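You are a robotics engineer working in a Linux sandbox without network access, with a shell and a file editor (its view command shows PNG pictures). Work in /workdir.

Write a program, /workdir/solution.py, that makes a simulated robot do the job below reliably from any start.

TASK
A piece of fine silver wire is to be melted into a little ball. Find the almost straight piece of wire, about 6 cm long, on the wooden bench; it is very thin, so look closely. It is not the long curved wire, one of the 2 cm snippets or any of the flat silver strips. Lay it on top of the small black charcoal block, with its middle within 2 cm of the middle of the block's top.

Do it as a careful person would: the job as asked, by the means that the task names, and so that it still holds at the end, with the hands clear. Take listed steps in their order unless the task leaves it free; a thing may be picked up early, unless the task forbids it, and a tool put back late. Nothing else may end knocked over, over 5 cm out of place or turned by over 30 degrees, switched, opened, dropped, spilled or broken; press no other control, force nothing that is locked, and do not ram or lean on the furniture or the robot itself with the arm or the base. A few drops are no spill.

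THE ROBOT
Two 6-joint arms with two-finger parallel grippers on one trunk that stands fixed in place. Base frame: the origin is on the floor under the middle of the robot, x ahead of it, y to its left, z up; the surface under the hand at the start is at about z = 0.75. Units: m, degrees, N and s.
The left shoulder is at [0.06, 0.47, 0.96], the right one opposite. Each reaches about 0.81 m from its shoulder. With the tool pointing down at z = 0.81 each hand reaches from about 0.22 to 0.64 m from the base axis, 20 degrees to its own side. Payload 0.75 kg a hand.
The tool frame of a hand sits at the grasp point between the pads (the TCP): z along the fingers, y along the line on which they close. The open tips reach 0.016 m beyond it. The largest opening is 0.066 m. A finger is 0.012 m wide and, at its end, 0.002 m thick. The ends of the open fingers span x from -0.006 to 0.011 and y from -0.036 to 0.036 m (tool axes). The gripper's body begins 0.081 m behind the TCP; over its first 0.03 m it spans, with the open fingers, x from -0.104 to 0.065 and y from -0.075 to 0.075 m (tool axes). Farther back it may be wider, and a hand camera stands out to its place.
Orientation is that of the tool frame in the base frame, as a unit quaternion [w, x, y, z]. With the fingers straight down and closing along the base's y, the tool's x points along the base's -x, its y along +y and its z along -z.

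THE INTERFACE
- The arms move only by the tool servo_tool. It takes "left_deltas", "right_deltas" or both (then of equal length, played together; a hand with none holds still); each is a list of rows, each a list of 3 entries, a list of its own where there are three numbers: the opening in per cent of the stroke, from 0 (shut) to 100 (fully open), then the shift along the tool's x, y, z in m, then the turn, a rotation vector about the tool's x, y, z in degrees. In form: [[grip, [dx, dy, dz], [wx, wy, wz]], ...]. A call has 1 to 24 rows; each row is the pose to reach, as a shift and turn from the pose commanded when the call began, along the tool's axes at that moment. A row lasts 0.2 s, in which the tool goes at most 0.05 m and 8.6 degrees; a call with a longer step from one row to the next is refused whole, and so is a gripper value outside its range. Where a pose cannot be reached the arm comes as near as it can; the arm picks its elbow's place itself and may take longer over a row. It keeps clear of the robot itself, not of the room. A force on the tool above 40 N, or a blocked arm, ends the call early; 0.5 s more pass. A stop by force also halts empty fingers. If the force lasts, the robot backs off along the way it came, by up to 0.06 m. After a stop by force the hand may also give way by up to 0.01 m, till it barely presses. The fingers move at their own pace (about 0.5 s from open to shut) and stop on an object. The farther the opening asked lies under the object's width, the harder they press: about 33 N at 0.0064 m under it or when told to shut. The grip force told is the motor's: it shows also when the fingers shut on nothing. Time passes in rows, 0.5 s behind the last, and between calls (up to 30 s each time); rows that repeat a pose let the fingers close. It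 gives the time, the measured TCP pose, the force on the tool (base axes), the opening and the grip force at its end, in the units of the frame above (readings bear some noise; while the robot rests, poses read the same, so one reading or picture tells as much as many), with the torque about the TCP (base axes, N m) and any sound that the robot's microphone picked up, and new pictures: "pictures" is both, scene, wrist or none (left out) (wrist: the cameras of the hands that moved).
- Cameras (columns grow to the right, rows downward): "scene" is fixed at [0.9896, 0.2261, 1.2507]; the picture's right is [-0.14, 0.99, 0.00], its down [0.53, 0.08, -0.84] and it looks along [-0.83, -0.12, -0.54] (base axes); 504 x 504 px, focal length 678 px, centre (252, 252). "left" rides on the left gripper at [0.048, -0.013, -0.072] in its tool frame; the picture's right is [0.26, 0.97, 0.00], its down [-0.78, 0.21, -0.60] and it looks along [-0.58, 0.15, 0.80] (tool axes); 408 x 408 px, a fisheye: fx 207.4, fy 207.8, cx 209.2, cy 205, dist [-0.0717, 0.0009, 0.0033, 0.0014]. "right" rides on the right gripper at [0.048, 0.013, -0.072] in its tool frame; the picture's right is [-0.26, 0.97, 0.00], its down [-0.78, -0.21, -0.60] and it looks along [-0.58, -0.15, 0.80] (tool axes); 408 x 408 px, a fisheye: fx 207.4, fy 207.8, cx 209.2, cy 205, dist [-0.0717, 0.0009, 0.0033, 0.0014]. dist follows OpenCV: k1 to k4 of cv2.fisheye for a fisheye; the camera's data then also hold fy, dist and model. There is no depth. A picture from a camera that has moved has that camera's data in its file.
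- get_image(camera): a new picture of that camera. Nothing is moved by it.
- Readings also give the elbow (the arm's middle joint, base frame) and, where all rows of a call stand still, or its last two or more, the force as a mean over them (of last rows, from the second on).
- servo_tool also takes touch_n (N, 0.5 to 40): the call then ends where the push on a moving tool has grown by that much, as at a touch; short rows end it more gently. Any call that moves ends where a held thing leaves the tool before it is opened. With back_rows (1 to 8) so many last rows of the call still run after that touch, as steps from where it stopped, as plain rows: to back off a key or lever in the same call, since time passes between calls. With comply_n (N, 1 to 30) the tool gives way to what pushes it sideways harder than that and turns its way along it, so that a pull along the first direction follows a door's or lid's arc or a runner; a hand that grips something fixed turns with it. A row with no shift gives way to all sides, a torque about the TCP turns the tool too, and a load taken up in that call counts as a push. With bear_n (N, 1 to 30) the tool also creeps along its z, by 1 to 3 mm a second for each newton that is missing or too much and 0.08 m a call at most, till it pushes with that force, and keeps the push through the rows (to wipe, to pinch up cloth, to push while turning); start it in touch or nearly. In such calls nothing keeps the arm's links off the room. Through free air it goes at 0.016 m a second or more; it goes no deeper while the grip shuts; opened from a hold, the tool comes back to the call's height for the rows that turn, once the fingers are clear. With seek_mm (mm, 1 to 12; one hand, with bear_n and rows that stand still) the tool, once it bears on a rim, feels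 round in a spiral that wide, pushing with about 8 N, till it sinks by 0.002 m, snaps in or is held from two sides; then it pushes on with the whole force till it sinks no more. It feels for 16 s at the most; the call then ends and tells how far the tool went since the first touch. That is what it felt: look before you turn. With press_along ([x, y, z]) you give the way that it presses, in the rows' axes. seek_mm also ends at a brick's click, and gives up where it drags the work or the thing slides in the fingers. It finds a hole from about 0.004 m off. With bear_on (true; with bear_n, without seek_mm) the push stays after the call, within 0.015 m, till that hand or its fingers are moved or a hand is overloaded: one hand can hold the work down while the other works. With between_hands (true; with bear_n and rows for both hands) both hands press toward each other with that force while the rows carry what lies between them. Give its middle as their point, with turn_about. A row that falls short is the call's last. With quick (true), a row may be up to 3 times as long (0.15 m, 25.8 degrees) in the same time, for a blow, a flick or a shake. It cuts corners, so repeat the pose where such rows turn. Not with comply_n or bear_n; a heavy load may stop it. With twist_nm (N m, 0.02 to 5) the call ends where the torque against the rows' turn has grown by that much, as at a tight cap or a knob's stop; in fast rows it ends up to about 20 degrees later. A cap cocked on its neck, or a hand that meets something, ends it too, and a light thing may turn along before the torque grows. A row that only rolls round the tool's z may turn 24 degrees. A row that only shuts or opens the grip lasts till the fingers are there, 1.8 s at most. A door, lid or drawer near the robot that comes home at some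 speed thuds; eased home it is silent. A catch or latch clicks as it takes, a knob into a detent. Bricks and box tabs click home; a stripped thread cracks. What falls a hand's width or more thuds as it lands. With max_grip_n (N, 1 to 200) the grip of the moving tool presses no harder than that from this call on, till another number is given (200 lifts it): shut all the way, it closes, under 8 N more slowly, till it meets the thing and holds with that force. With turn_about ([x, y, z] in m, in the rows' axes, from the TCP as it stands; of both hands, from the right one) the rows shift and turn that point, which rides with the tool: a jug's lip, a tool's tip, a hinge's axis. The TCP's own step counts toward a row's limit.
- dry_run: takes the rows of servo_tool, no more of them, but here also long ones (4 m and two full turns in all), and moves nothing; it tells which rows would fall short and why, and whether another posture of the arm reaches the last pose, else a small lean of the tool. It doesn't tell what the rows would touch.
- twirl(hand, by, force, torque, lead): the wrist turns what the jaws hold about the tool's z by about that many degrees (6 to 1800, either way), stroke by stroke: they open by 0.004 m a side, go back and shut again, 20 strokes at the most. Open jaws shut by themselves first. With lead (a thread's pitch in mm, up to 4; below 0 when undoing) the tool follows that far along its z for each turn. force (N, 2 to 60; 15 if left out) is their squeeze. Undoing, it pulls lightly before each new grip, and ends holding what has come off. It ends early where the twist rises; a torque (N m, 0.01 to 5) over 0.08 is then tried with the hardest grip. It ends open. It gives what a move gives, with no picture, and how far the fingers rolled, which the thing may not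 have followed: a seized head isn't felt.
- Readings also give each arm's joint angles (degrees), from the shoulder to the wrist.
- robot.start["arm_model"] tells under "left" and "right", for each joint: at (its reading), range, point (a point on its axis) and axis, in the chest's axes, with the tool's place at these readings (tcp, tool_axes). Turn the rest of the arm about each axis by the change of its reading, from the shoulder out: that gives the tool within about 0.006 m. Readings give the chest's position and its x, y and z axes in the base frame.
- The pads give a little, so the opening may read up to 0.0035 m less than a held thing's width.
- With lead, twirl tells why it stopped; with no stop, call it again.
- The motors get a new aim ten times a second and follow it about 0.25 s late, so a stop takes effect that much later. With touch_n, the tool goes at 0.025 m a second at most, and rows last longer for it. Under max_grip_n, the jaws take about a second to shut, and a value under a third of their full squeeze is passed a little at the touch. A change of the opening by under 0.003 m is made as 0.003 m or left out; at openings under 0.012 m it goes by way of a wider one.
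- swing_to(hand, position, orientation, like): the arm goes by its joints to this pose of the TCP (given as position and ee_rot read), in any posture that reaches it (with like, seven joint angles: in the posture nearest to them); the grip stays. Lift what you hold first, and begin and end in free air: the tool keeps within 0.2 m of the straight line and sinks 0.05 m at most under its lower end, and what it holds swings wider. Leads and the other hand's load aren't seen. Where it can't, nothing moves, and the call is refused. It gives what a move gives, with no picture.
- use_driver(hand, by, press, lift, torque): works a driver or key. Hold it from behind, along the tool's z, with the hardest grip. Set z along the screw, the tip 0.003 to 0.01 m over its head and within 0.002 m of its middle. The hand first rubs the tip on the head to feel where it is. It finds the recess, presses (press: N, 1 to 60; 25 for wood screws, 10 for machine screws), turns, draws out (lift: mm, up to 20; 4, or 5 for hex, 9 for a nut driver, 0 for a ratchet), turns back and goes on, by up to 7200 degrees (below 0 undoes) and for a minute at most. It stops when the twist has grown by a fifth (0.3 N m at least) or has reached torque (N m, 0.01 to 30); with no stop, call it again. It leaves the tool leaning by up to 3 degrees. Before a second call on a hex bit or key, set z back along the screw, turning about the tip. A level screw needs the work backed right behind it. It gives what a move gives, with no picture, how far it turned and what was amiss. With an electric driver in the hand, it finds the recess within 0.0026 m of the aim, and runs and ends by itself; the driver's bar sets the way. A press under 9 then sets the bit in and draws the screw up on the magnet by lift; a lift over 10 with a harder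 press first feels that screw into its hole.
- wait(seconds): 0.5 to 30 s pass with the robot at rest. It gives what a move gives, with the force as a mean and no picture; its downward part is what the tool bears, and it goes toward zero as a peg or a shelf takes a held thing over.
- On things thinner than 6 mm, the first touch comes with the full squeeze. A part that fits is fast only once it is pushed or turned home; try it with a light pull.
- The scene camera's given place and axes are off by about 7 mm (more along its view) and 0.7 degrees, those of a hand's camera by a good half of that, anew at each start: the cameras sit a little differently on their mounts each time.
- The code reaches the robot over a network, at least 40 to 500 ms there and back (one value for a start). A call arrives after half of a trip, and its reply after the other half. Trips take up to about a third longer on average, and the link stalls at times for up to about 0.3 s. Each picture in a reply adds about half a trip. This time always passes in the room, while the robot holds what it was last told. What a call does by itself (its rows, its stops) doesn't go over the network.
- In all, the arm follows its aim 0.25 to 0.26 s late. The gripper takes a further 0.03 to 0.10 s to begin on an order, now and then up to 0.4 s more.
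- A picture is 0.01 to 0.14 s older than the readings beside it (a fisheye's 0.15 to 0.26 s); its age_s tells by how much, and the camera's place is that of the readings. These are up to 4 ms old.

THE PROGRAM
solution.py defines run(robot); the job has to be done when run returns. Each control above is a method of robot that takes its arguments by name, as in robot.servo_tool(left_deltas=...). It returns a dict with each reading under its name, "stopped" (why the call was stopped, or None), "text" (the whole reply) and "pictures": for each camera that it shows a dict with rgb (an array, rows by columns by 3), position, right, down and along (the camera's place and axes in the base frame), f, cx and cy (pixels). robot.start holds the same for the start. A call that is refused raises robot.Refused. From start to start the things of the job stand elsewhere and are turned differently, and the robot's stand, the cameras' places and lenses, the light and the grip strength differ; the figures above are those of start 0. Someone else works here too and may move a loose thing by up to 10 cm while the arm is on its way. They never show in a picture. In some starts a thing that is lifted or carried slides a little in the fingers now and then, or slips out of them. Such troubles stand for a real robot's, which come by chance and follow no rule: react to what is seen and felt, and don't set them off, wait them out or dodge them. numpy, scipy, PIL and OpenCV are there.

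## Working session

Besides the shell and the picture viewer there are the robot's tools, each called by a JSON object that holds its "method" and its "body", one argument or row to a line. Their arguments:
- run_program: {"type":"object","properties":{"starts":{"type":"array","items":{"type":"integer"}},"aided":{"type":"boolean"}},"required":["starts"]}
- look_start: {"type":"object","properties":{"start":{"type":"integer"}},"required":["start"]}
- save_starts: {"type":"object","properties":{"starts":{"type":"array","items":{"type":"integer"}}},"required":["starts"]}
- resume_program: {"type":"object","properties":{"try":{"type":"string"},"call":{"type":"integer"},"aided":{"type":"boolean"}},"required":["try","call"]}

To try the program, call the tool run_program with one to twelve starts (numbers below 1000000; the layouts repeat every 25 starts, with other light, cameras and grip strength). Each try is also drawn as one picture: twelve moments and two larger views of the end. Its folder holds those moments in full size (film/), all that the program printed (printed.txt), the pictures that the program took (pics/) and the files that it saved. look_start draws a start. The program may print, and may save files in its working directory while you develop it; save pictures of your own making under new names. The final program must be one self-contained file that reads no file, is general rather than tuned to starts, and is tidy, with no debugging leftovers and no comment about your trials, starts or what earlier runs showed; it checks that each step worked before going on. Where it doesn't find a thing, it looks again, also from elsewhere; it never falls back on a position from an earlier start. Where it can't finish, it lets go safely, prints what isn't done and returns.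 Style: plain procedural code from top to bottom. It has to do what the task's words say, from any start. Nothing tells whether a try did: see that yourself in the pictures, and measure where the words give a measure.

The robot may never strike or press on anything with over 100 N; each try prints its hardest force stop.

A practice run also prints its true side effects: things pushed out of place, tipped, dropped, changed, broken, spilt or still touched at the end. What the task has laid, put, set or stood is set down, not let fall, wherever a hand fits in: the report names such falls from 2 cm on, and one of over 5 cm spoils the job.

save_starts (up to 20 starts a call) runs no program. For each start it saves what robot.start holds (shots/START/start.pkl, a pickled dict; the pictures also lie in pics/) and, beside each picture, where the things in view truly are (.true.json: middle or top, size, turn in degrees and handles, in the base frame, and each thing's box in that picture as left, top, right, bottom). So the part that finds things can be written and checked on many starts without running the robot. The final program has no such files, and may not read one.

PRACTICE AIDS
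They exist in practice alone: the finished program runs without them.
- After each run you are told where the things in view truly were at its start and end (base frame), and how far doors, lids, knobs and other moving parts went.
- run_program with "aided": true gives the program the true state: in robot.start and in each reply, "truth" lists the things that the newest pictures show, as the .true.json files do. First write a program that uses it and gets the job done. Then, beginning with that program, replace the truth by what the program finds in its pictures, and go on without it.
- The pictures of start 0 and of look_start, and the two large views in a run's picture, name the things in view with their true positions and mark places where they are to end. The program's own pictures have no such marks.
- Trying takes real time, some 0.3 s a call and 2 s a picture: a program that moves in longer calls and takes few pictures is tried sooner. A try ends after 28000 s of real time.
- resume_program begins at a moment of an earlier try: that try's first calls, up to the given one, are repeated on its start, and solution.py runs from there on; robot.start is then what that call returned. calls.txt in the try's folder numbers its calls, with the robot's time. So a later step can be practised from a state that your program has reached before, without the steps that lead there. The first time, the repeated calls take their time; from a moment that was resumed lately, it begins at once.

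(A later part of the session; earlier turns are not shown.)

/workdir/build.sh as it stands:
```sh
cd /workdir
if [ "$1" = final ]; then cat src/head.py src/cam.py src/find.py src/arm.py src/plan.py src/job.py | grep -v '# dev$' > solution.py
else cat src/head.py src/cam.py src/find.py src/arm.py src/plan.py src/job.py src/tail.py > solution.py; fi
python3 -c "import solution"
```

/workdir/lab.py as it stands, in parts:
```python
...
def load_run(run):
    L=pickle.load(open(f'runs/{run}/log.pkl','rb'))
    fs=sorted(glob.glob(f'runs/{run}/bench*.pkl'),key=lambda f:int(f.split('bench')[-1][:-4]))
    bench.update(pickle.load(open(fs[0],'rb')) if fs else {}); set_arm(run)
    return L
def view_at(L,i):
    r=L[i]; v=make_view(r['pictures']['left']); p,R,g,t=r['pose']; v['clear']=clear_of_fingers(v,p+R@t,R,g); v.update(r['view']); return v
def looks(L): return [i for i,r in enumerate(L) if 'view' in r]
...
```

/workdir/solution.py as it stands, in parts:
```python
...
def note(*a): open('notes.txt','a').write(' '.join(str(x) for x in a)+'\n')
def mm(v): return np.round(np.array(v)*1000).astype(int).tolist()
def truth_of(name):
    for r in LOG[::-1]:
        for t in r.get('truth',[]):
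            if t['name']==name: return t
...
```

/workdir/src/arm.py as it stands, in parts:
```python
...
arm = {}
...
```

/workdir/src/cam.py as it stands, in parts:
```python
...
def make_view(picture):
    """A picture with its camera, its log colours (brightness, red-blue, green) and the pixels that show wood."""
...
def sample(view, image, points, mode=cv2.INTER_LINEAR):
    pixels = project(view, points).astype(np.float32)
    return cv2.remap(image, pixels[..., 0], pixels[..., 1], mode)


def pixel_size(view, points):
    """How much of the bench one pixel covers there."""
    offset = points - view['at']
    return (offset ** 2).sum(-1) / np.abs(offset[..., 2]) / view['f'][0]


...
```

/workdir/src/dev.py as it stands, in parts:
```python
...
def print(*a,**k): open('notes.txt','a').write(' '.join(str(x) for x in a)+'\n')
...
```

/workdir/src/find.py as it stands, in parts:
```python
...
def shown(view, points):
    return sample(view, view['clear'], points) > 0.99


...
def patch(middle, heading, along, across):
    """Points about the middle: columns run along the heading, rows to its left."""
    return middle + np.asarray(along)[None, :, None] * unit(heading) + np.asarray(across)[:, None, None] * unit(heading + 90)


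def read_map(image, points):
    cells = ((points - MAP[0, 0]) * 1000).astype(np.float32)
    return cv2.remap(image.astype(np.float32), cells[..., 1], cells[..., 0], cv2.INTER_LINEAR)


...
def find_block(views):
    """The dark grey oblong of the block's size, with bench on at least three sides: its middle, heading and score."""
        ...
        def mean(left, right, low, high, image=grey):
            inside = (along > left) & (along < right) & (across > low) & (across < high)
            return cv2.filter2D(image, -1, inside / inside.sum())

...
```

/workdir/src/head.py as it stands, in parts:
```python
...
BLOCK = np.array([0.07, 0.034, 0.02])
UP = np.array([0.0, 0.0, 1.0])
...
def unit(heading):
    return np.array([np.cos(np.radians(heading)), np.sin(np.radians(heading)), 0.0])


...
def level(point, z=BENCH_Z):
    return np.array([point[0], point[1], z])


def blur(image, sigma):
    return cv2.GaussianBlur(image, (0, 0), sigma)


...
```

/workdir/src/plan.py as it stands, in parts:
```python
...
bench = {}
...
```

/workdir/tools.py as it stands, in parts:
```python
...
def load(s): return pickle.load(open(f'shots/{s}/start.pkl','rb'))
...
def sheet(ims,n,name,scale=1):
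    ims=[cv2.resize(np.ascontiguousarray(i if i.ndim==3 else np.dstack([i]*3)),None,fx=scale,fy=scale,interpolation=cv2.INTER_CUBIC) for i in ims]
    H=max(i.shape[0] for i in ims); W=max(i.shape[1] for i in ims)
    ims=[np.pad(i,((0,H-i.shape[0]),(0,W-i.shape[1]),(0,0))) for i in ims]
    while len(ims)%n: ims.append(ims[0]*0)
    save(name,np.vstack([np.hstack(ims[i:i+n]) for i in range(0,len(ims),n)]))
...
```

```bash
cd /workdir; for d in runs/043*; do echo $d; grep '^GX (' $d/notes.txt | cut -c1-170; done | tail -32; python3 - <<'E'
import pickle
L=pickle.load(open('runs/046_start10/log.pkl','rb'))
print([t for r in L for t in r.get('truth',[]) if t['name']=='short silver wire'][0])
print(L[115]['text'])
E
```

```text
runs/043_start26
GX (0, 20, 8) True skew -11 out 14 miss [0, 0, -9] 0.2 F 18.4 0.0 ([25, -1, 9], 1) ([25, -1, 10], 0) ([23, 0, 10], 1) ([23, 0, 10], 4)
GX (0.8, 200, 8) True skew -10 out 21 miss [-1, 1, -9] 0.1 F 26.4 0.0 ([21, -1, 10], 13) ([21, 0, 11], 14) ([19, -2, 11], 13) ([20, -1, 11], 14)
GX (0, 200, 8) True skew 0 out 13 miss [0, 1, -7] 0.2 F 26.1 0.0 ([29, -3, 9], 161) ([28, -4, 9], 161) ([29, -3, 10], 161) ([28, -3, 10], 161)
GX (0, 3, 8) True skew -7 out 17 miss [1, 1, -9] 0.1 F 6.7 0.0 ([24, 0, 10], 1) ([23, -1, 11], 3) ([23, -1, 11], 5) ([23, -1, 10], 9)
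GX (0.5, 200, 8) True skew 0 out 13 miss [1, -1, -8] 0.0 F 26.2 0.0 ([27, 0, 8], 4) ([27, 0, 9], 19) ([26, -1, 9], 19) ([27, -1, 9], 19)
GX (0, 10, 8) True skew -5 out 17 miss [-1, 0, -8] 0.1 F 30.8 0.0 ([25, -1, 8], 23) ([25, -1, 8], 22) ([23, -1, 8], 23) ([24, -6, -33], 0)
GX (0, 200, 4) True skew -14 out 16 miss [0, -1, -4] 0.0 F 31.1 0.0 ([24, 0, 4], 21) ([25, 0, 5], 21) ([23, 0, 4], 21) ([22, -1, 5], 21)
GX (0, 6, 8) True skew 0 out 14 miss [0, 0, -9] 0.1 F 0.1 0.0001 ([27, -3, 9], 0) ([27, -4, -1], 83) ([22, -4, -11], 92) ([21, 7, -14], 97)
runs/043_start27
GX (0.5, 200, 8) True skew -1 out 17 miss [2, 0, -7] 0.8 F 23.6 0.0 ([22, 0, 11], 21) ([23, -1, 11], 22) ([22, -1, 12], 23) ([22, -1, 12], 22)
GX (0, 10, 8) True skew -2 out 20 miss [0, 1, -9] 0.7 F 5.4 0.0 ([19, -2, 11], 163) ([20, -2, 12], 164) ([20, -3, 12], 166) ([20, -3, 12], 166)
GX (0, 200, 4) True skew 3 out 24 miss [0, 1, -5] 0.2 F 25.0 0.0 ([17, 0, 4], 100) ([18, 1, 4], 93) ([19, 0, 4], 92) ([19, 0, 4], 93)
GX (0, 6, 8) True skew 2 out 15 miss [1, -1, -8] 0.1 F 0.4 0.0007 ([25, -2, 8], 86) ([26, -3, 8], 88) ([26, -3, 7], 89) ([25, -2, 6], 89)
GX (0.1, 200, 8) True skew 0 out 22 miss [0, 1, -9] 0.0 F 19.7 0.0 ([18, 1, 13], 26) ([19, 1, 13], 25) ([19, 1, 14], 23) ([19, 0, 14], 24)
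GX (0, 200, 12) True skew 2 out 15 miss [-1, -1, -12] 0.1 F 20.6 0.0 ([27, -1, 13], 7) ([27, -1, 13], 8) ([27, -1, 13], 11) ([27, -2, 13], 10)
GX (0, 20, 8) True skew -2 out 17 miss [1, -1, -7] 0.2 F 10.8 0.0 ([22, -2, 12], 158) ([23, -2, 11], 159) ([23, -2, 11], 160) ([22, -2, 11], 159)
GX (0.8, 200, 8) True skew -1 out 20 miss [0, 0, -7] 0.0 F 25.8 0.0 ([21, 0, 9], 20) ([21, -1, 9], 20) ([21, 0, 9], 21) ([20, -1, 9], 21)
GX (0, 200, 8) True skew 2 out 18 miss [1, -1, -6] 0.0 F 24.9 0.0 ([23, -3, 7], 176) ([23, -3, 6], 175) ([22, -3, 8], 160) ([22, -3, 8], 160)
runs/043_start28
runs/043_start32
GX (0, 200, 4) True skew 0 out 14 miss [1, 1, -2] 0.0 F 21.8 0.0 ([25, 18, 2], 0) ([26, 17, -8], 0) ([-41, 17, -32], 0) ([-42, 15, -30], 0)
GX (0, 6, 8) True skew 9 out 13 miss [0, -1, -8] 0.0 F 10.6 0.0 ([27, 2, 8], 3) ([28, 2, 8], 5) ([28, 3, 5], 21) ([29, 3, 5], 20)
GX (0.1, 200, 8) True skew 14 out 16 miss [0, 0, -6] 0.1 F 27.0 0.0 ([25, 3, 7], 23) ([25, 4, 7], 23) ([26, 3, 6], 23) ([25, 4, 7], 23)
GX (0, 200, 12) True skew 14 out 14 miss [0, -2, -10] 0.0 F 0.1 0.0032 ([29, 2, 16], 36) ([29, 2, 17], 22) ([30, 2, 17], 20) ([30, 2, 17], 21)
GX (0, 20, 8) True skew 11 out 13 miss [0, -1, -9] 0.0 F 1.5 0.0006 ([28, 2, 12], 23) ([28, 3, 12], 23) ([29, 3, 12], 23) ([29, 4, 10], 25)
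GX (0.8, 200, 8) True skew 5 out 15 miss [1, 0, -9] 0.0 F 26.2 0.0 ([24, 1, 12], 160) ([25, 2, 12], 160) ([25, 1, 10], 159) ([25, 1, 0], 157)
GX (0, 200, 8) True skew 1 out 17 miss [-1, -1, -9] 0.0 F 26.0 0.0 ([24, 1, 10], 158) ([24, 1, 10], 158) ([25, 1, 10], 159) ([24, 1, 10], 156)
GX (0, 3, 8) True skew 1 out 14 miss [0, -1, -5] 0.0 F 1.1 0.0004 ([27, 3, 6], 3) ([28, 2, 6], 3) ([29, 3, 5], 3) ([28, 3, 5], 3)
GX (0.5, 200, 8) True skew 5 out 14 miss [0, -2, -5] 0.0 F 26.1 0.0 ([27, 3, 10], 20) ([26, 3, 9], 19) ([27, 4, 10], 20) ([27, 3, 10], 21)
GX (0, 10, 8) True skew 8 out 14 miss [0, 0, -8] 0.1 F 1.6 0.0004 ([27, 2, 10], 1) ([27, 3, 10], 1) ([28, 3, 9], 1) ([28, 2, 9], 3)
{'name': 'short silver wire', 'centre': [0.404, 0.121, 0.75], 'size': [0.054, 0.024, 0.001], 'yaw': -90.0, 'tilt': 0, 'foot_top_z': [0.75, 0.751]}
clock: 212.4
left_position: [0.234, 0.1514, 0.7635]
left_ee_rot: [0.016, 0.992, -0.079, -0.097]
left_contact_force: [0.5, -1.2, -1.7]
left_mean force: [0.54, -0.92, -3.36]
left_torque: [0.24, 0.21, -0.05]
left_finger_gap: 0.0
left_finger_force: 30.6
left_joint angles: [56.0, 28.5, 0.0, 113.3, 14.0, 44.7, -143.8]
left_elbow: [0.1691, 0.3081, 1.1951]
right_position: [0.2996, -0.3814, 1.05]
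right_ee_rot: [-0.003, 0.0, 1.0, 0.004]
right_contact_force: [0.7, 0.5, -0.9]
right_mean force: [-0.02, -0.05, -0.02]
right_torque: [0.01, -0.02, -0.01]
right_finger_gap: 0.0659
right_finger_force: 0.0
right_joint angles: [19.8, -19.4, 0.0, 111.9, 0.6, 87.7, 19.7]
right_elbow: [0.0191, -0.485, 1.2629]
left joints allow a turn about the tool's z of: [30.0, -320.0]
chest position: [-0.0, 0.0001, 0.9598]
chest axes: [[1.0, 0.0, 0.0], [0.0, 1.0, 0.0], [0.0, 0.0, 1.0]]
```

```bash
cd /workdir; cat > src/exp_res.py <<'E'

def real_run(robot):
    def st(r):
        t=truth_of('short silver wire')
        return '%.1f/%.0fN'%(r['left_finger_gap']*1000,r['left_finger_force'])+(' %s %d %d'%(mm(np.array(t['centre'])-[.26,.147,.75]),t['yaw'],t['tilt']) if t else '')
    robot.get_image(camera='left'); robot.get_image(camera='scene')
    Z=[0,0,0]
    for f in (4,8,12,16,8,12,16,20,12,16,20,24):
        out=[f,st(robot.servo_tool(left_deltas=[[0,Z,Z]],max_grip_n=f))]
        for k in range(3): out.append(st(robot.wait(seconds=1)))
        out.append('UP '+st(robot.servo_tool(left_deltas=[[0,[0,0,-0.005*k],Z] for k in range(1,6)])))
        out.append(st(robot.wait(seconds=3)))
        robot.servo_tool(left_deltas=[[0,[0,0,0.005*k],Z] for k in range(1,6)])
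        out.append('OPEN '+st(robot.servo_tool(left_deltas=[[18,Z,Z]]*2)))
        note(*out,sep=' | ') if 0 else note(' | '.join(map(str,out)))
E
sh build.sh; cat src/exp_res.py >> solution.py
```

```text
(no output)
```

{"method": "resume_program", "body": {
  "try": "046_start10",
  "call": 114,
  "aided": true
}}

```text
start 10: the program ran to its end; ended at 392 s after 98 calls; force stops 0; side effects: none; picture: runs/048_start10/film.png
truly, at the start (base frame, m): short silver wire middle [0.404, 0.121, 0.75], turned -90.0 degrees; charcoal block middle [0.537, 0.136, 0.76], turned -84.0 degrees; torch igniter button middle [0.585, -0.025, 0.897], slid to -0.0 (shut 0.0, open 0.005); torch gas knob middle [0.585, -0.05, 0.875], turned to 0.0 degrees (shut 0.0, open 120.0); long silver offcut middle [0.38, 0.281, 0.75], turned -90.0 degrees; short silver offcut middle [0.394, 0.278, 0.75], turned -90.0 degrees; brass tweezers arm middle [0.439, 0.277, 0.755], turned to -0.0 degrees (shut 0.0, open 4.0); brass tweezers middle [0.44, 0.271, 0.755], turned 46.0 degrees; silver bezel strip middle [0.328, 0.254, 0.751], turned -90.0 degrees; first silver bezel strip bend middle [0.336, 0.236, 0.75], turned to 0.0 degrees (shut 0.0, open 80.0); soldering pick middle [0.434, 0.227, 0.754], turned 43.0 degrees; second silver bezel strip bend middle [0.345, 0.22, 0.75], turned to 0.0 degrees (shut 0.0, open 80.0); third hand jaw middle [0.58, 0.389, 0.826], turned to -0.0 degrees (shut 0.0, open 10.0); butane blowtorch middle [0.585, -0.009, 0.821], turned -90.0 degrees; third silver bezel strip bend middle [0.352, 0.204, 0.751], turned to 0.0 degrees (shut 0.0, open 80.0); third hand arm middle [0.59, 0.351, 0.818], turned to 0.0 degrees (shut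 -25.0, open 50.0)
truly, at the end (base frame, m): short silver wire middle [0.267, 0.139, 0.75], turned -25.0 degrees; charcoal block middle [0.537, 0.136, 0.76], turned -84.0 degrees; fourth silver bezel strip bend middle [0.358, 0.191, 0.752], turned to 0.0 degrees (shut 0.0, open 80.0); third silver bezel strip bend middle [0.352, 0.204, 0.751], turned to 0.0 degrees (shut 0.0, open 80.0); second silver bezel strip bend middle [0.345, 0.22, 0.75], turned to 0.0 degrees (shut 0.0, open 80.0); first silver bezel strip bend middle [0.336, 0.236, 0.75], turned to 0.0 degrees (shut 0.0, open 80.0); silver bezel strip middle [0.328, 0.254, 0.751], turned -90.0 degrees; soldering pick middle [0.434, 0.227, 0.754], turned 43.0 degrees; long silver offcut middle [0.38, 0.281, 0.75], turned -90.0 degrees; short silver offcut middle [0.394, 0.278, 0.75], turned -90.0 degrees; thin silver offcut middle [0.447, 0.136, 0.75], turned -90.0 degrees; brass tweezers middle [0.44, 0.271, 0.755], turned 46.0 degrees; silver star plate middle [0.464, 0.193, 0.75], turned -90.0 degrees; silver star plate middle [0.47, 0.165, 0.75], turned -90.0 degrees; brass tweezers arm middle [0.439, 0.277, 0.755], turned to -0.0 degrees (shut 0.0, open 4.0); silver star plate middle [0.487, 0.226, 0.75], turned -90.0 degrees
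truly, parts that move: torch igniter button slides from 0 (shut) to 5 (open) mm: -0 at the start, -0 to -0 on the way, -0 at the end; torch gas knob turns from 0 (shut) to 120 (open) degrees: 0 at the start, 0 to 0 on the way, 0 at the end; brass tweezers arm turns from 0 (shut) to 4 (open) degrees: -0 at the start, -0 to -0 on the way, -0 at the end; first silver bezel strip bend turns from 0 (shut) to 80 (open) degrees: 0 at the start, 0 to 0 on the way, 0 at the end; second silver bezel strip bend turns from 0 (shut) to 80 (open) degrees: 0 at the start, 0 to 0 on the way, 0 at the end; third hand jaw turns from 0 (shut) to 10 (open) degrees: -0 at the start, -0 to -0 on the way, -0 at the end; third silver bezel strip bend turns from 0 (shut) to 80 (open) degrees: 0 at the start, 0 to 0 on the way, 0 at the end; third hand arm turns from -25 (shut) to 50 (open) degrees: 0 at the start, 0 to 0 on the way, 0 at the end
```

```bash
cd /workdir; cat runs/048_start10/notes.txt | cut -c1-270
```

```text
4 | 0.2/5N [0, 0, 1] -24 1 | 0.2/5N [1, 0, 2] -24 1 | 0.2/5N [1, 0, 2] -24 1 | 0.2/5N [1, -1, 2] -24 1 | UP 0.2/5N [4, 1, 23] -24 1 | 0.2/6N [5, 0, 24] -24 1 | OPEN 12.2/0N [7, -8, 0] -25 0
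8 | 0.6/0N [7, -8, 0] -25 0 | 0.6/0N [7, -8, 0] -25 0 | 0.6/0N [7, -8, 0] -25 0 | 0.6/0N [7, -8, 0] -25 0 | UP 0.6/0N [7, -8, 0] -25 0 | 0.6/0N [7, -8, 0] -25 0 | OPEN 11.6/0N [7, -8, 0] -25 0
12 | 0.4/0N [7, -8, 0] -25 0 | 0.4/0N [7, -8, 0] -25 0 | 0.4/0N [7, -8, 0] -25 0 | 0.4/0N [7, -8, 0] -25 0 | UP 0.4/0N [7, -8, 0] -25 0 | 0.4/0N [7, -8, 0] -25 0 | OPEN 11.4/0N [7, -8, 0] -25 0
16 | 0.0/0N [7, -8, 0] -25 0 | 0.0/0N [7, -8, 0] -25 0 | 0.0/0N [7, -8, 0] -25 0 | 0.0/0N [7, -8, 0] -25 0 | UP 0.0/0N [7, -8, 0] -25 0 | 0.0/0N [7, -8, 0] -25 0 | OPEN 12.0/0N [7, -8, 0] -25 0
8 | 0.8/0N [7, -8, 0] -25 0 | 0.8/0N [7, -8, 0] -25 0 | 0.8/0N [7, -8, 0] -25 0 | 0.8/0N [7, -8, 0] -25 0 | UP 0.8/0N [7, -8, 0] -25 0 | 0.8/0N [7, -8, 0] -25 0 | OPEN 11.8/0N [7, -8, 0] -25 0
12 | 0.0/0N [7, -8, 0] -25 0 | 0.0/0N [7, -8, 0] -25 0 | 0.0/0N [7, -8, 0] -25 0 | 0.0/0N [7, -8, 0] -25 0 | UP 0.0/0N [7, -8, 0] -25 0 | 0.0/0N [7, -8, 0] -25 0 | OPEN 12.0/0N [7, -8, 0] -25 0
16 | 0.4/0N [7, -8, 0] -25 0 | 0.4/0N [7, -8, 0] -25 0 | 0.4/0N [7, -8, 0] -25 0 | 0.4/0N [7, -8, 0] -25 0 | UP 0.4/0N [7, -8, 0] -25 0 | 0.4/0N [7, -8, 0] -25 0 | OPEN 12.3/0N [7, -8, 0] -25 0
20 | 0.0/2N [7, -8, 0] -25 0 | 0.0/2N [7, -8, 0] -25 0 | 0.0/2N [7, -8, 0] -25 0 | 0.0/2N [7, -8, 0] -25 0 | UP 0.0/2N [7, -8, 0] -25 0 | 0.0/2N [7, -8, 0] -25 0 | OPEN 12.0/0N [7, -8, 0] -25 0
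12 | 0.4/0N [7, -8, 0] -25 0 | 0.4/0N [7, -8, 0] -25 0 | 0.4/0N [7, -8, 0] -25 0 | 0.4/0N [7, -8, 0] -25 0 | UP 0.4/0N [7, -8, 0] -25 0 | 0.4/0N [7, -8, 0] -25 0 | OPEN 12.3/0N [7, -8, 0] -25 0
16 | 0.0/26N [7, -8, 0] -25 0 | 0.0/26N [7, -8, 0] -25 0 | 0.0/26N [7, -8, 0] -25 0 | 0.0/26N [7, -8, 0] -25 0 | UP 0.0/26N [7, -8, 0] -25 0 | 0.0/26N [7, -8, 0] -25 0 | OPEN 12.0/0N [7, -8, 0] -25 0
20 | 0.0/6N [7, -8, 0] -25 0 | 0.0/6N [7, -8, 0] -25 0 | 0.0/6N [7, -8, 0] -25 0 | 0.0/6N [7, -8, 0] -25 0 | UP 0.0/6N [7, -8, 0] -25 0 | 0.0/6N [7, -8, 0] -25 0 | OPEN 12.0/0N [7, -8, 0] -25 0
24 | 0.0/6N [7, -8, 0] -25 0 | 0.0/6N [7, -8, 0] -25 0 | 0.0/6N [7, -8, 0] -25 0 | 0.0/6N [7, -8, 0] -25 0 | UP 0.0/6N [7, -8, 0] -25 0 | 0.0/7N [7, -8, 0] -25 0 | OPEN 12.0/0N [7, -8, 0] -25 0
```

```bash
cd /workdir; cat > src/exp_res.py <<'E'

def real_run(robot):
    Z=[0,0,0]
    def do(g,n=1,**k):
        r=robot.servo_tool(left_deltas=[[g,Z,Z]]*n,**k)
        return '%.1f/%.0f'%(r['left_finger_gap']*1000,r['left_finger_force'])
    for f in (2,3,4,6,7.5,10,14):
        out=[]
        for k in range(8):
            do(18,max_grip_n=200); out.append(do(0,max_grip_n=f))
        note('limit',f,*out)
    for k in range(5):
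        do(18,max_grip_n=200); note('rise',*[do(0,max_grip_n=f) for f in (4,4,5,6,7,8,10,12,14,16,20,25,200,20,12,6,3)])
    for k in range(3):
        do(18,max_grip_n=200); note('steps',*[do(g,max_grip_n=6) for g in (9,4,0,0)])
    for g in (0.9,1.0,1.1,1.3,1.6,2):
        out=[]
        for k in range(4):
            do(18,max_grip_n=200); out.append(do(g))
        note('ask',g,*out)
E
sh build.sh; cat src/exp_res.py >> solution.py
```

```text
(no output)
```

{"method": "run_program", "body": {
  "starts": [10],
  "aided": true
}}

```text
start 10: the program ran to its end; ended at 295 s after 265 calls; force stops 0; side effects: none; picture: runs/049_start10/film.png
truly, at the start (base frame, m): short silver wire middle [0.404, 0.121, 0.75], turned -90.0 degrees; charcoal block middle [0.537, 0.136, 0.76], turned -84.0 degrees; torch igniter button middle [0.585, -0.025, 0.897], slid to -0.0 (shut 0.0, open 0.005); torch gas knob middle [0.585, -0.05, 0.875], turned to 0.0 degrees (shut 0.0, open 120.0); long silver offcut middle [0.38, 0.281, 0.75], turned -90.0 degrees; short silver offcut middle [0.394, 0.278, 0.75], turned -90.0 degrees; brass tweezers arm middle [0.439, 0.277, 0.755], turned to -0.0 degrees (shut 0.0, open 4.0); brass tweezers middle [0.44, 0.271, 0.755], turned 46.0 degrees; silver bezel strip middle [0.328, 0.254, 0.751], turned -90.0 degrees; first silver bezel strip bend middle [0.336, 0.236, 0.75], turned to 0.0 degrees (shut 0.0, open 80.0); soldering pick middle [0.434, 0.227, 0.754], turned 43.0 degrees; second silver bezel strip bend middle [0.345, 0.22, 0.75], turned to 0.0 degrees (shut 0.0, open 80.0); third hand jaw middle [0.58, 0.389, 0.826], turned to -0.0 degrees (shut 0.0, open 10.0); butane blowtorch middle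 [0.585, -0.009, 0.821], turned -90.0 degrees; third silver bezel strip bend middle [0.352, 0.204, 0.751], turned to 0.0 degrees (shut 0.0, open 80.0); third hand arm middle [0.59, 0.351, 0.818], turned to 0.0 degrees (shut -25.0, open 50.0)
truly, at the end (base frame, m): short silver wire middle [0.404, 0.121, 0.75], turned -90.0 degrees; charcoal block middle [0.537, 0.136, 0.76], turned -84.0 degrees; torch igniter button middle [0.585, -0.025, 0.897], slid to -0.0 (shut 0.0, open 0.005); torch gas knob middle [0.585, -0.05, 0.875], turned to 0.0 degrees (shut 0.0, open 120.0); long silver offcut middle [0.38, 0.281, 0.75], turned -90.0 degrees; short silver offcut middle [0.394, 0.278, 0.75], turned -90.0 degrees; brass tweezers arm middle [0.439, 0.277, 0.755], turned to -0.0 degrees (shut 0.0, open 4.0); brass tweezers middle [0.44, 0.271, 0.755], turned 46.0 degrees; silver bezel strip middle [0.328, 0.254, 0.751], turned -90.0 degrees; first silver bezel strip bend middle [0.336, 0.236, 0.75], turned to 0.0 degrees (shut 0.0, open 80.0); soldering pick middle [0.434, 0.227, 0.754], turned 43.0 degrees; second silver bezel strip bend middle [0.345, 0.22, 0.75], turned to 0.0 degrees (shut 0.0, open 80.0); third hand jaw middle [0.58, 0.389, 0.826], turned to -0.0 degrees (shut 0.0, open 10.0); butane blowtorch middle [0.585, -0.009, 0.821], turned -90.0 degrees; third silver bezel strip bend middle [0.352, 0.204, 0.751], turned to 0.0 degrees (shut 0.0, open 80.0); third hand arm middle [0.59, 0.351, 0.818], turned to 0.0 degrees (shut -25.0, open 50.0)
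truly, parts that move: torch igniter button slides from 0 (shut) to 5 (open) mm: -0 at the start, -0 to -0 on the way, -0 at the end; torch gas knob turns from 0 (shut) to 120 (open) degrees: 0 at the start, 0 to 0 on the way, 0 at the end; brass tweezers arm turns from 0 (shut) to 4 (open) degrees: -0 at the start, -0 to -0 on the way, -0 at the end; first silver bezel strip bend turns from 0 (shut) to 80 (open) degrees: 0 at the start, 0 to 0 on the way, 0 at the end; second silver bezel strip bend turns from 0 (shut) to 80 (open) degrees: 0 at the start, 0 to 0 on the way, 0 at the end; third hand jaw turns from 0 (shut) to 10 (open) degrees: -0 at the start, -0 to -0 on the way, -0 at the end; third silver bezel strip bend turns from 0 (shut) to 80 (open) degrees: 0 at the start, 0 to 0 on the way, 0 at the end; third hand arm turns from -25 (shut) to 50 (open) degrees: 0 at the start, 0 to 0 on the way, 0 at the end
```

```bash
cd /workdir; cat runs/049_start10/notes.txt | cut -c1-270
```

```text
limit 2 0.0/0 0.0/0 0.2/0 0.4/0 0.0/26 0.0/0 0.0/0 0.4/0
limit 3 0.0/26 0.2/0 0.0/26 0.0/0 0.4/0 0.0/26 0.0/0 0.0/0
limit 4 0.0/0 0.4/0 0.0/26 0.8/0 0.0/0 0.8/0 0.0/0 0.0/0
limit 6 0.0/0 0.6/0 0.0/0 0.0/0 0.0/26 0.0/0 0.8/0 0.0/0
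limit 7.5 0.2/0 0.6/0 0.0/0 0.0/0 0.0/0 0.0/0 0.9/0 0.0/0
limit 10 0.0/26 0.0/26 0.4/0 0.0/26 0.0/0 0.2/0 0.9/0 0.6/0
limit 14 0.8/0 0.0/0 0.8/0 0.0/0 0.8/0 0.0/26 0.0/0 0.0/26
rise 0.0/0 0.0/0 0.0/0 0.0/0 0.0/0 0.0/0 0.0/0 0.0/0 0.0/0 0.0/0 0.0/0 0.0/0 0.0/0 0.0/0 0.0/0 0.0/0 0.0/0
rise 0.4/0 0.4/0 0.4/0 0.4/0 0.4/0 0.4/0 0.4/0 0.4/0 0.4/0 0.4/0 0.4/0 0.4/0 0.4/0 0.4/0 0.4/0 0.4/0 0.4/0
rise 0.0/26 0.0/26 0.0/26 0.0/25 0.0/26 0.0/26 0.0/25 0.0/26 0.0/26 0.0/26 0.0/26 0.0/26 0.0/26 0.0/25 0.0/26 0.0/25 0.0/26
rise 0.2/0 0.2/0 0.2/0 0.2/0 0.2/0 0.2/0 0.2/0 0.2/0 0.2/0 0.2/0 0.2/0 0.2/0 0.2/0 0.2/0 0.2/0 0.2/0 0.2/0
rise 0.0/27 0.0/26 0.0/26 0.0/26 0.0/25 0.0/26 0.0/26 0.0/26 0.0/25 0.0/26 0.0/26 0.0/26 0.0/26 0.0/26 0.0/26 0.0/26 0.0/26
steps 5.9/0 2.1/0 0.0/26 0.0/26
steps 6.8/0 2.1/0 0.0/26 0.0/26
steps 6.1/0 2.7/0 0.0/26 0.0/26
ask 0.9 0.0/26 0.0/26 0.0/26 0.0/26
ask 1.0 0.0/26 0.0/26 0.0/26 0.0/26
ask 1.1 0.0/26 0.0/26 0.0/26 0.0/26
ask 1.3 0.0/26 0.0/26 0.0/25 0.0/26
ask 1.6 0.0/26 0.0/26 0.0/26 0.0/25
ask 2 2.1/0 2.1/0 2.1/0 2.1/0
```

```bash
cd /workdir; for d in runs/04[5-9]*; do echo $d $(ls -l --time-style=+%H:%M:%S $d/notes.txt $d/film.png | awk '{print $6}') $(ls -ltr --time-style=+%H:%M:%S $d/pics | sed -n 2p | awk '{print $6}'); done
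```

```text
runs/045_start1 00:00:00 21:07:49 00:00:00
runs/045_start13 00:00:00 21:08:42 00:00:00
runs/045_start14 00:00:00 21:07:41 00:00:00
runs/045_start2 00:00:00 21:09:04 00:00:00
runs/046_start10 00:00:00 21:26:54 00:00:00
runs/046_start12 00:00:00 21:18:42 00:00:00
runs/046_start4 00:00:00 21:19:53 00:00:00
runs/046_start5 00:00:00 21:18:39 00:00:00
runs/046_start6 00:00:00 21:43:36 00:00:00
runs/047_start10 00:00:00 21:53:31 00:00:00
runs/048_start10 00:00:00 22:10:15 00:00:00
runs/049_start10 00:00:00 22:17:52 00:00:00
```

```bash
cd /workdir; cat tools.py | head -40; cat > t6.py <<'E'
exec(open('lab.py').read())
ims=[]
for run in ['046_start5','046_start12','046_start4','045_start1']:
    L=load_run(run); ks=[i for i in looks(L) if L[i]['pose'][2]<0.002]
    for i in ks[-2:]:
        ims.append(cv2.resize(np.asarray(L[i]['pictures']['left']['rgb'])[20:300,100:340],None,fx=1.5,fy=1.5,interpolation=cv2.INTER_CUBIC))
im=np.vstack([np.hstack(ims[0::2]),np.hstack(ims[1::2])])
cv2.imwrite('t.png',im[...,::-1])
E
python3 t6.py
```

```text
import json,pickle,numpy as np,cv2
def truth(s):
    out={}
    for c in ['scene','left','right']:
        for t in json.load(open(f'shots/{s}/pics/000_{c}.true.json'))['things']:
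            out.setdefault(t['name'],t)
    return out
def load(s): return pickle.load(open(f'shots/{s}/start.pkl','rb'))
def save(n,rgb): cv2.imwrite(n,np.ascontiguousarray(rgb[...,::-1]) if rgb.ndim==3 else rgb)
def project(p,P):
    P=np.asarray(P,float); d=P-p['position']
    x=d@p['right']; y=d@p['down']; z=d@p['along']
    if p.get('model')=='fisheye':
        r=np.hypot(x,y)+1e-12; th=np.arctan2(r,z); k=p['dist']; t2=th*th
        td=th*(1+t2*(k[0]+t2*(k[1]+t2*(k[2]+t2*k[3]))))
        return p['cx']+p['f']*td*x/r, p['cy']+p['fy']*td*y/r
    return p['cx']+p['f']*x/z, p['cy']+p.get('fy',p['f'])*y/z
def top(p,x0,x1,y0,y1,res,z=0.75):
    X,Y=np.meshgrid(np.arange(x1,x0,-res),np.arange(y1,y0,-res),indexing='ij')
    u,v=project(p,np.dstack([X,Y,X*0+z]))
    return cv2.remap(p['rgb'],(u-.5).astype('f4'),(v-.5).astype('f4'),cv2.INTER_CUBIC)
def sheet(ims,n,name,scale=1):
    ims=[cv2.resize(np.ascontiguousarray(i if i.ndim==3 else np.dstack([i]*3)),None,fx=scale,fy=scale,interpolation=cv2.INTER_CUBIC) for i in ims]
    H=max(i.shape[0] for i in ims); W=max(i.shape[1] for i in ims)
    ims=[np.pad(i,((0,H-i.shape[0]),(0,W-i.shape[1]),(0,0))) for i in ims]
    while len(ims)%n: ims.append(ims[0]*0)
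    save(name,np.vstack([np.hstack(ims[i:i+n]) for i in range(0,len(ims),n)]))
def log(run): return pickle.load(open(f'runs/{run}/log.pkl','rb'))
```

View /workdir/t.png

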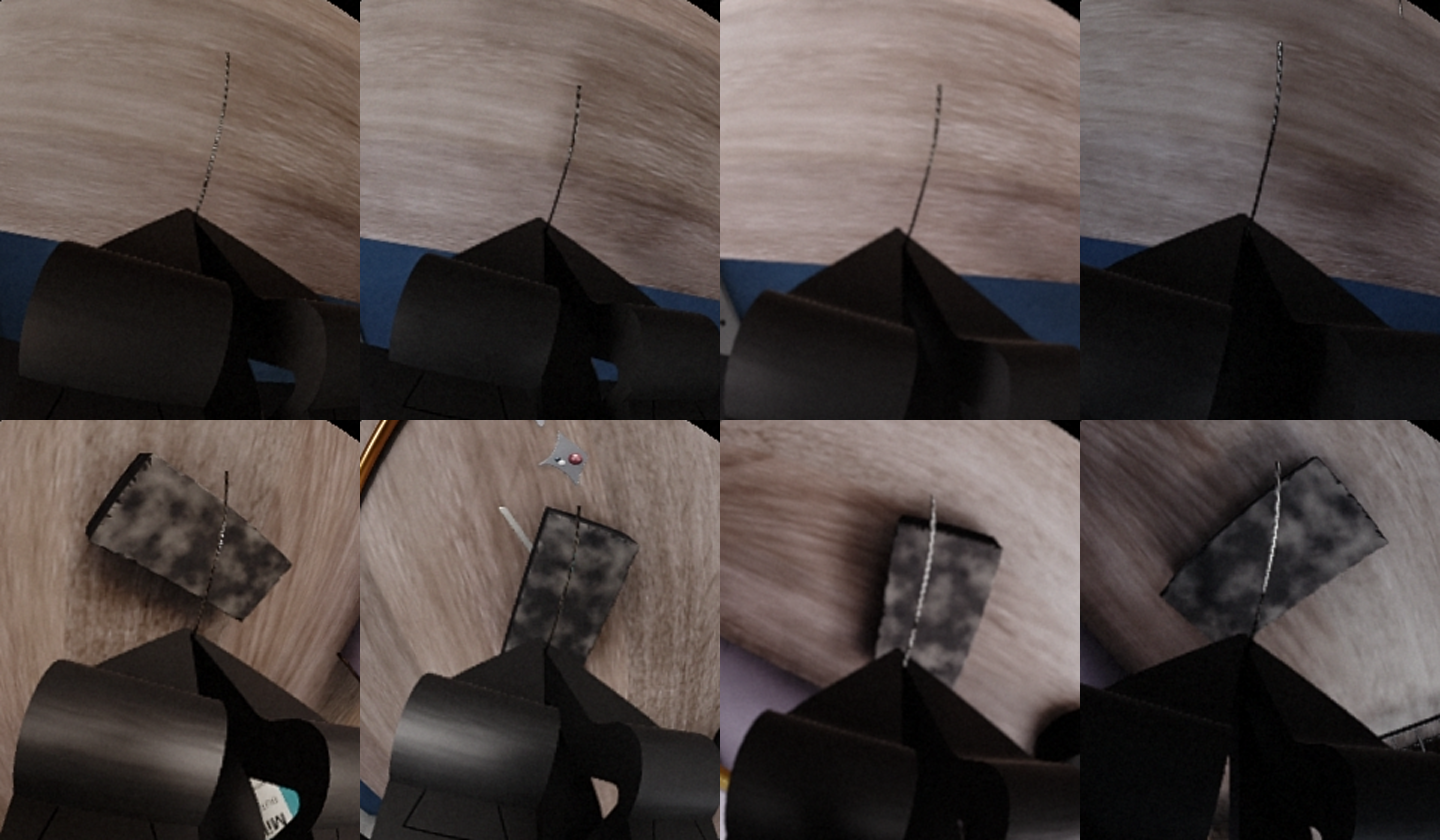

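```bash
cd /workdir; cat > t7.py <<'E'
exec(open('lab.py').read())
def state(L,i):
    r=L[i]; v=make_view(r['pictures']['left']); p,R,g,t=r['pose']; tip=p+R@t
    arm['twist']=r['view']['axes']@v['axes'].T; arm['shift']=r['view']['at']+arm['twist']@(tip-v['at'])-tip; arm['tip']=t
    k=i
    while L[k].get('left_position') is None: k-=1
    arm['reply']=L[k]
def tr(L,i,name):
    for r in L[i::-1]:
        for t in r.get('truth',[]):
            if t['name']==name: return t
if __name__=='__main__':
  for run in ['045_start1','045_start2','045_start13','045_start14','046_start4','046_start5','046_start12']:
    L=load_run(run); ks=[i for i in looks(L) if L[i]['pose'][2]<0.002]
    out=[]
    T=np.array(tr(L,ks[-1],'charcoal block')['centre'])
    for i in ks[-2:]+looks(L)[-1:]:
        v=view_at(L,i); t=time.time(); b=find_block([v]); out.append((np.round((b['at']-T)[:2]*1000).tolist(),b['heading'],round(b['score'],2)))
    sc=make_view([r for r in L[1:] if 'scene' in r.get('pictures',{})][0]['pictures']['scene']); b=find_block([sc])
    print(run,'survey',np.round((bench['block']['at']-T)[:2]*1000),out,'scene',np.round((b['at']-T)[:2]*1000),round(b['score'],2),'%.1fs'%(time.time()-t))
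E
python3 t7.py
```

```text
045_start1 survey [-4. -2.] [([-338.0, 16.0], -55, 0.26), ([-4.0, -2.0], 10, 0.74), ([-5.0, -2.0], 10, 0.78)] scene [-8.  1.] 0.8 10.3s
045_start2 survey [4. 7.] [([-246.0, 244.0], -60, 0.23), ([106.0, -89.0], -40, 0.46), ([7.0, 8.0], -30, 0.66)] scene [-8.  7.] 0.7 10.2s
045_start13 survey [ 9. -2.] [([-342.0, 72.0], -60, 0.22), ([120.0, -113.0], 0, 0.27), ([107.0, 115.0], 35, 0.51)] scene [ 1. -4.] 0.71 10.3s
045_start14 survey [9. 0.] [([-313.0, -191.0], 75, 0.24), ([6.0, 1.0], -10, 0.51), ([4.0, 4.0], 0, 0.54)] scene [-2. -5.] 0.75 11.0s
046_start4 survey [-1. -2.] [([-355.0, -354.0], 60, 0.23), ([-12.0, -6.0], 20, 0.38), ([-3.0, -2.0], 20, 0.6)] scene [-12.  -3.] 0.65 8.7s
046_start5 survey [-6.  3.] [([-291.0, 46.0], -75, 0.23), ([-6.0, 2.0], -25, 0.69), ([-7.0, 2.0], -25, 0.74)] scene [-22.   2.] 0.55 10.8s
046_start12 survey [ 9. -5.] [([-218.0, 76.0], 65, 0.18), ([12.0, -1.0], 65, 0.6), ([8.0, -5.0], 60, 0.96)] scene [ 4. -2.] 0.81 10.6s
```

```bash
cd /workdir; cat > t8.py <<'E'
exec(open('t7.py').read().split("if __name__")[0])
def block_top(view, block, margin=0):
    points = patch(block['at'] + BLOCK[2] * UP, block['heading'], np.arange(-31 - margin, 32 + margin) / 1000, np.arange(-13 - margin, 14 + margin) / 1000)
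    light = blur(sample(view, view['colour'][..., 0], points), 1.2)
    return light, shown(view, points), pixel_size(view, block['at'])
def match(view, block, ref):
    light, seen, _ = block_top(view, block, 8)
    best=(-1,)
    for i in range(17):
        for j in range(17):
            box=np.s_[i:i+27,j:j+63]; m=seen[box]
            if m.mean()>0.3: best=max(best,(np.corrcoef(light[box][m],ref[m])[0,1],j-8,i-8,round(m.mean(),2)))
    return best
ims=[]
for run in ['045_start1','045_start2','045_start13','045_start14','046_start4','046_start5','046_start12']:
    L=load_run(run); ks=[i for i in looks(L) if L[i]['pose'][2]<0.002]; b=bench['block']
    vs=[view_at(L,i) for i in looks(L)[:8]]
    tops=[block_top(v,b) for v in vs]
    good=[(s,l) for l,m,s in tops if m.all()]
    ref=sum(l/s**2 for s,l in good)/sum(1/s**2 for s,l in good)
    out=[]
    for i in ks[-1:]+looks(L)[-1:]:
        v=view_at(L,i); out.append(np.round(match(v,b,ref),2).tolist())
    v=view_at(L,ks[-1]); rng=np.random.default_rng(0)
    f=[match(v,dict(b,at=b['at']+rng.uniform(0.02,0.1)*unit(rng.uniform(0,360))),ref)[0] for k in range(25)]
    print(run,len(good),out,'false',np.round(sorted(f)[-3:],2))
    ims.append(np.vstack([ref-ref.mean(),block_top(v,b)[0]-block_top(v,b)[0].mean()]))
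im=np.hstack(ims); cv2.imwrite('t.png',cv2.resize(np.clip(im*200+128,0,255).astype('u1'),None,fx=3,fy=3))
E
python3 t8.py
```

```text
045_start1 5 [[0.76, 4.0, -3.0, 1.0], [0.74, 3.0, -3.0, 1.0]] false [0.56 0.58 0.6 ]
045_start2 4 [[0.83, 8.0, 7.0, 0.91], [0.79, 8.0, 8.0, 1.0]] false [0.43 0.51 0.78]
045_start13 5 [[0.9, 0.0, 3.0, 0.99], [0.88, 0.0, 4.0, 1.0]] false [0.53 0.56 0.59]
045_start14 5 [[0.93, 5.0, 6.0, 0.92], [0.85, 3.0, 8.0, 1.0]] false [0.47 0.59 0.66]
046_start4 6 [[0.84, 7.0, -2.0, 0.54], [0.75, 7.0, -1.0, 1.0]] false [0.35 0.41 0.44]
046_start5 3 [[0.65, 8.0, 8.0, 1.0], [0.67, 8.0, 8.0, 1.0]] false [0.55 0.77 0.97]
046_start12 4 [[0.94, -2.0, -4.0, 0.66], [0.91, -2.0, -4.0, 1.0]] false [0.4  0.47 0.58]
```

```bash
cd /workdir; cat > t9.py <<'E'
exec(open('t7.py').read().split("if __name__")[0])
ims=[]
for run in ['045_start2','046_start5','045_start13']:
    L=load_run(run); b=bench['block']
    for i in looks(L)[:8]+looks(L)[-2:]:
        v=view_at(L,i); P=patch(b['at']+0.02*UP,b['heading']+90,np.arange(-60,61)/2000,np.arange(-100,101)/2000)
        im=np.clip(sample(v,v['rgb'],P,cv2.INTER_CUBIC)*1.4,0,255).astype('u1'); cv2.rectangle(im,(60-34,100-70),(60+34,100+70),(0,255,0),1); ims.append(im)
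sheet(ims,10,'t.png')
E
python3 t9.py
```

```text
(no output)
```

View /workdir/t.png

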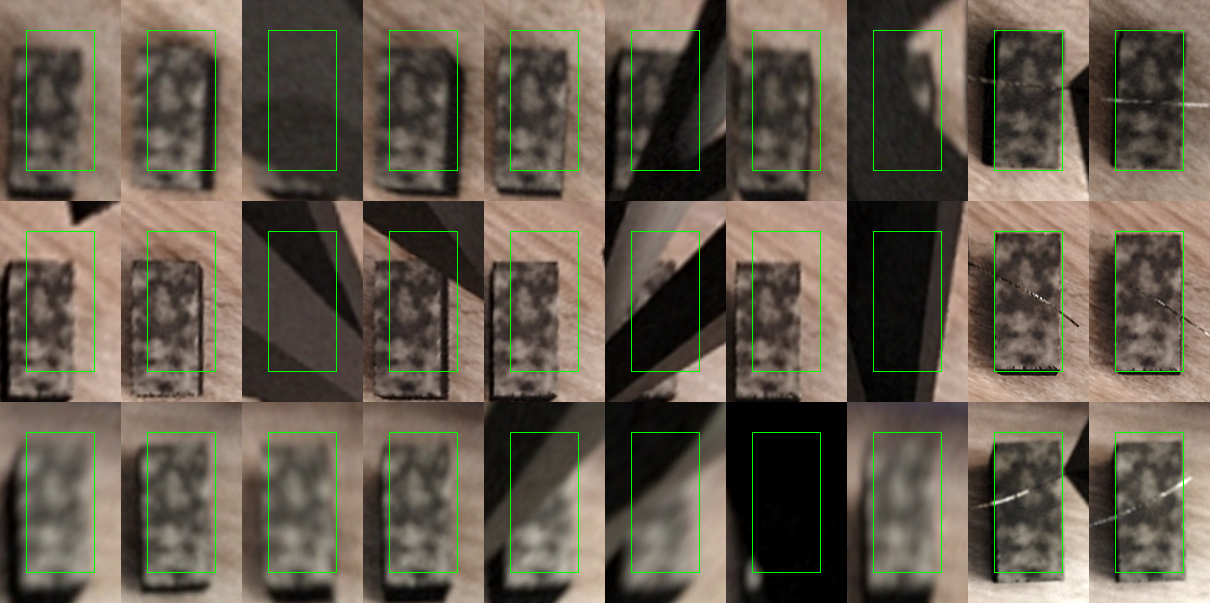

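```bash
cd /workdir; cat > t9.py <<'E'
exec(open('t7.py').read().split("if __name__")[0])
ims=[];ims2=[]
for run,at,h in [('046_start12',(412,17),-64),('046_start10',(406,124),-67),('046_start4',(415,9),-67),('046_start5',(412,21),-65),('046_start6',(438,130),-67)]:
    L=load_run(run); i=looks(L)[9]; v=view_at(L,i); c=level(np.array(at)/1000)
    P=patch(c,-90,np.arange(-110,111)/2000,np.arange(130,-131,-1)/2000)
    im=np.clip(sample(v,v['rgb'],P,cv2.INTER_CUBIC)*1.3,0,255).astype('u1'); ims.append(im.copy())
    th=read_map(bench['things'],P); im[...,1]=np.maximum(im[...,1],(th*255).astype('u1')); ims2.append(im)
sheet(ims+ims2,5,'t.png',1.2)
E
python3 t9.py
```

```text
(no output)
```

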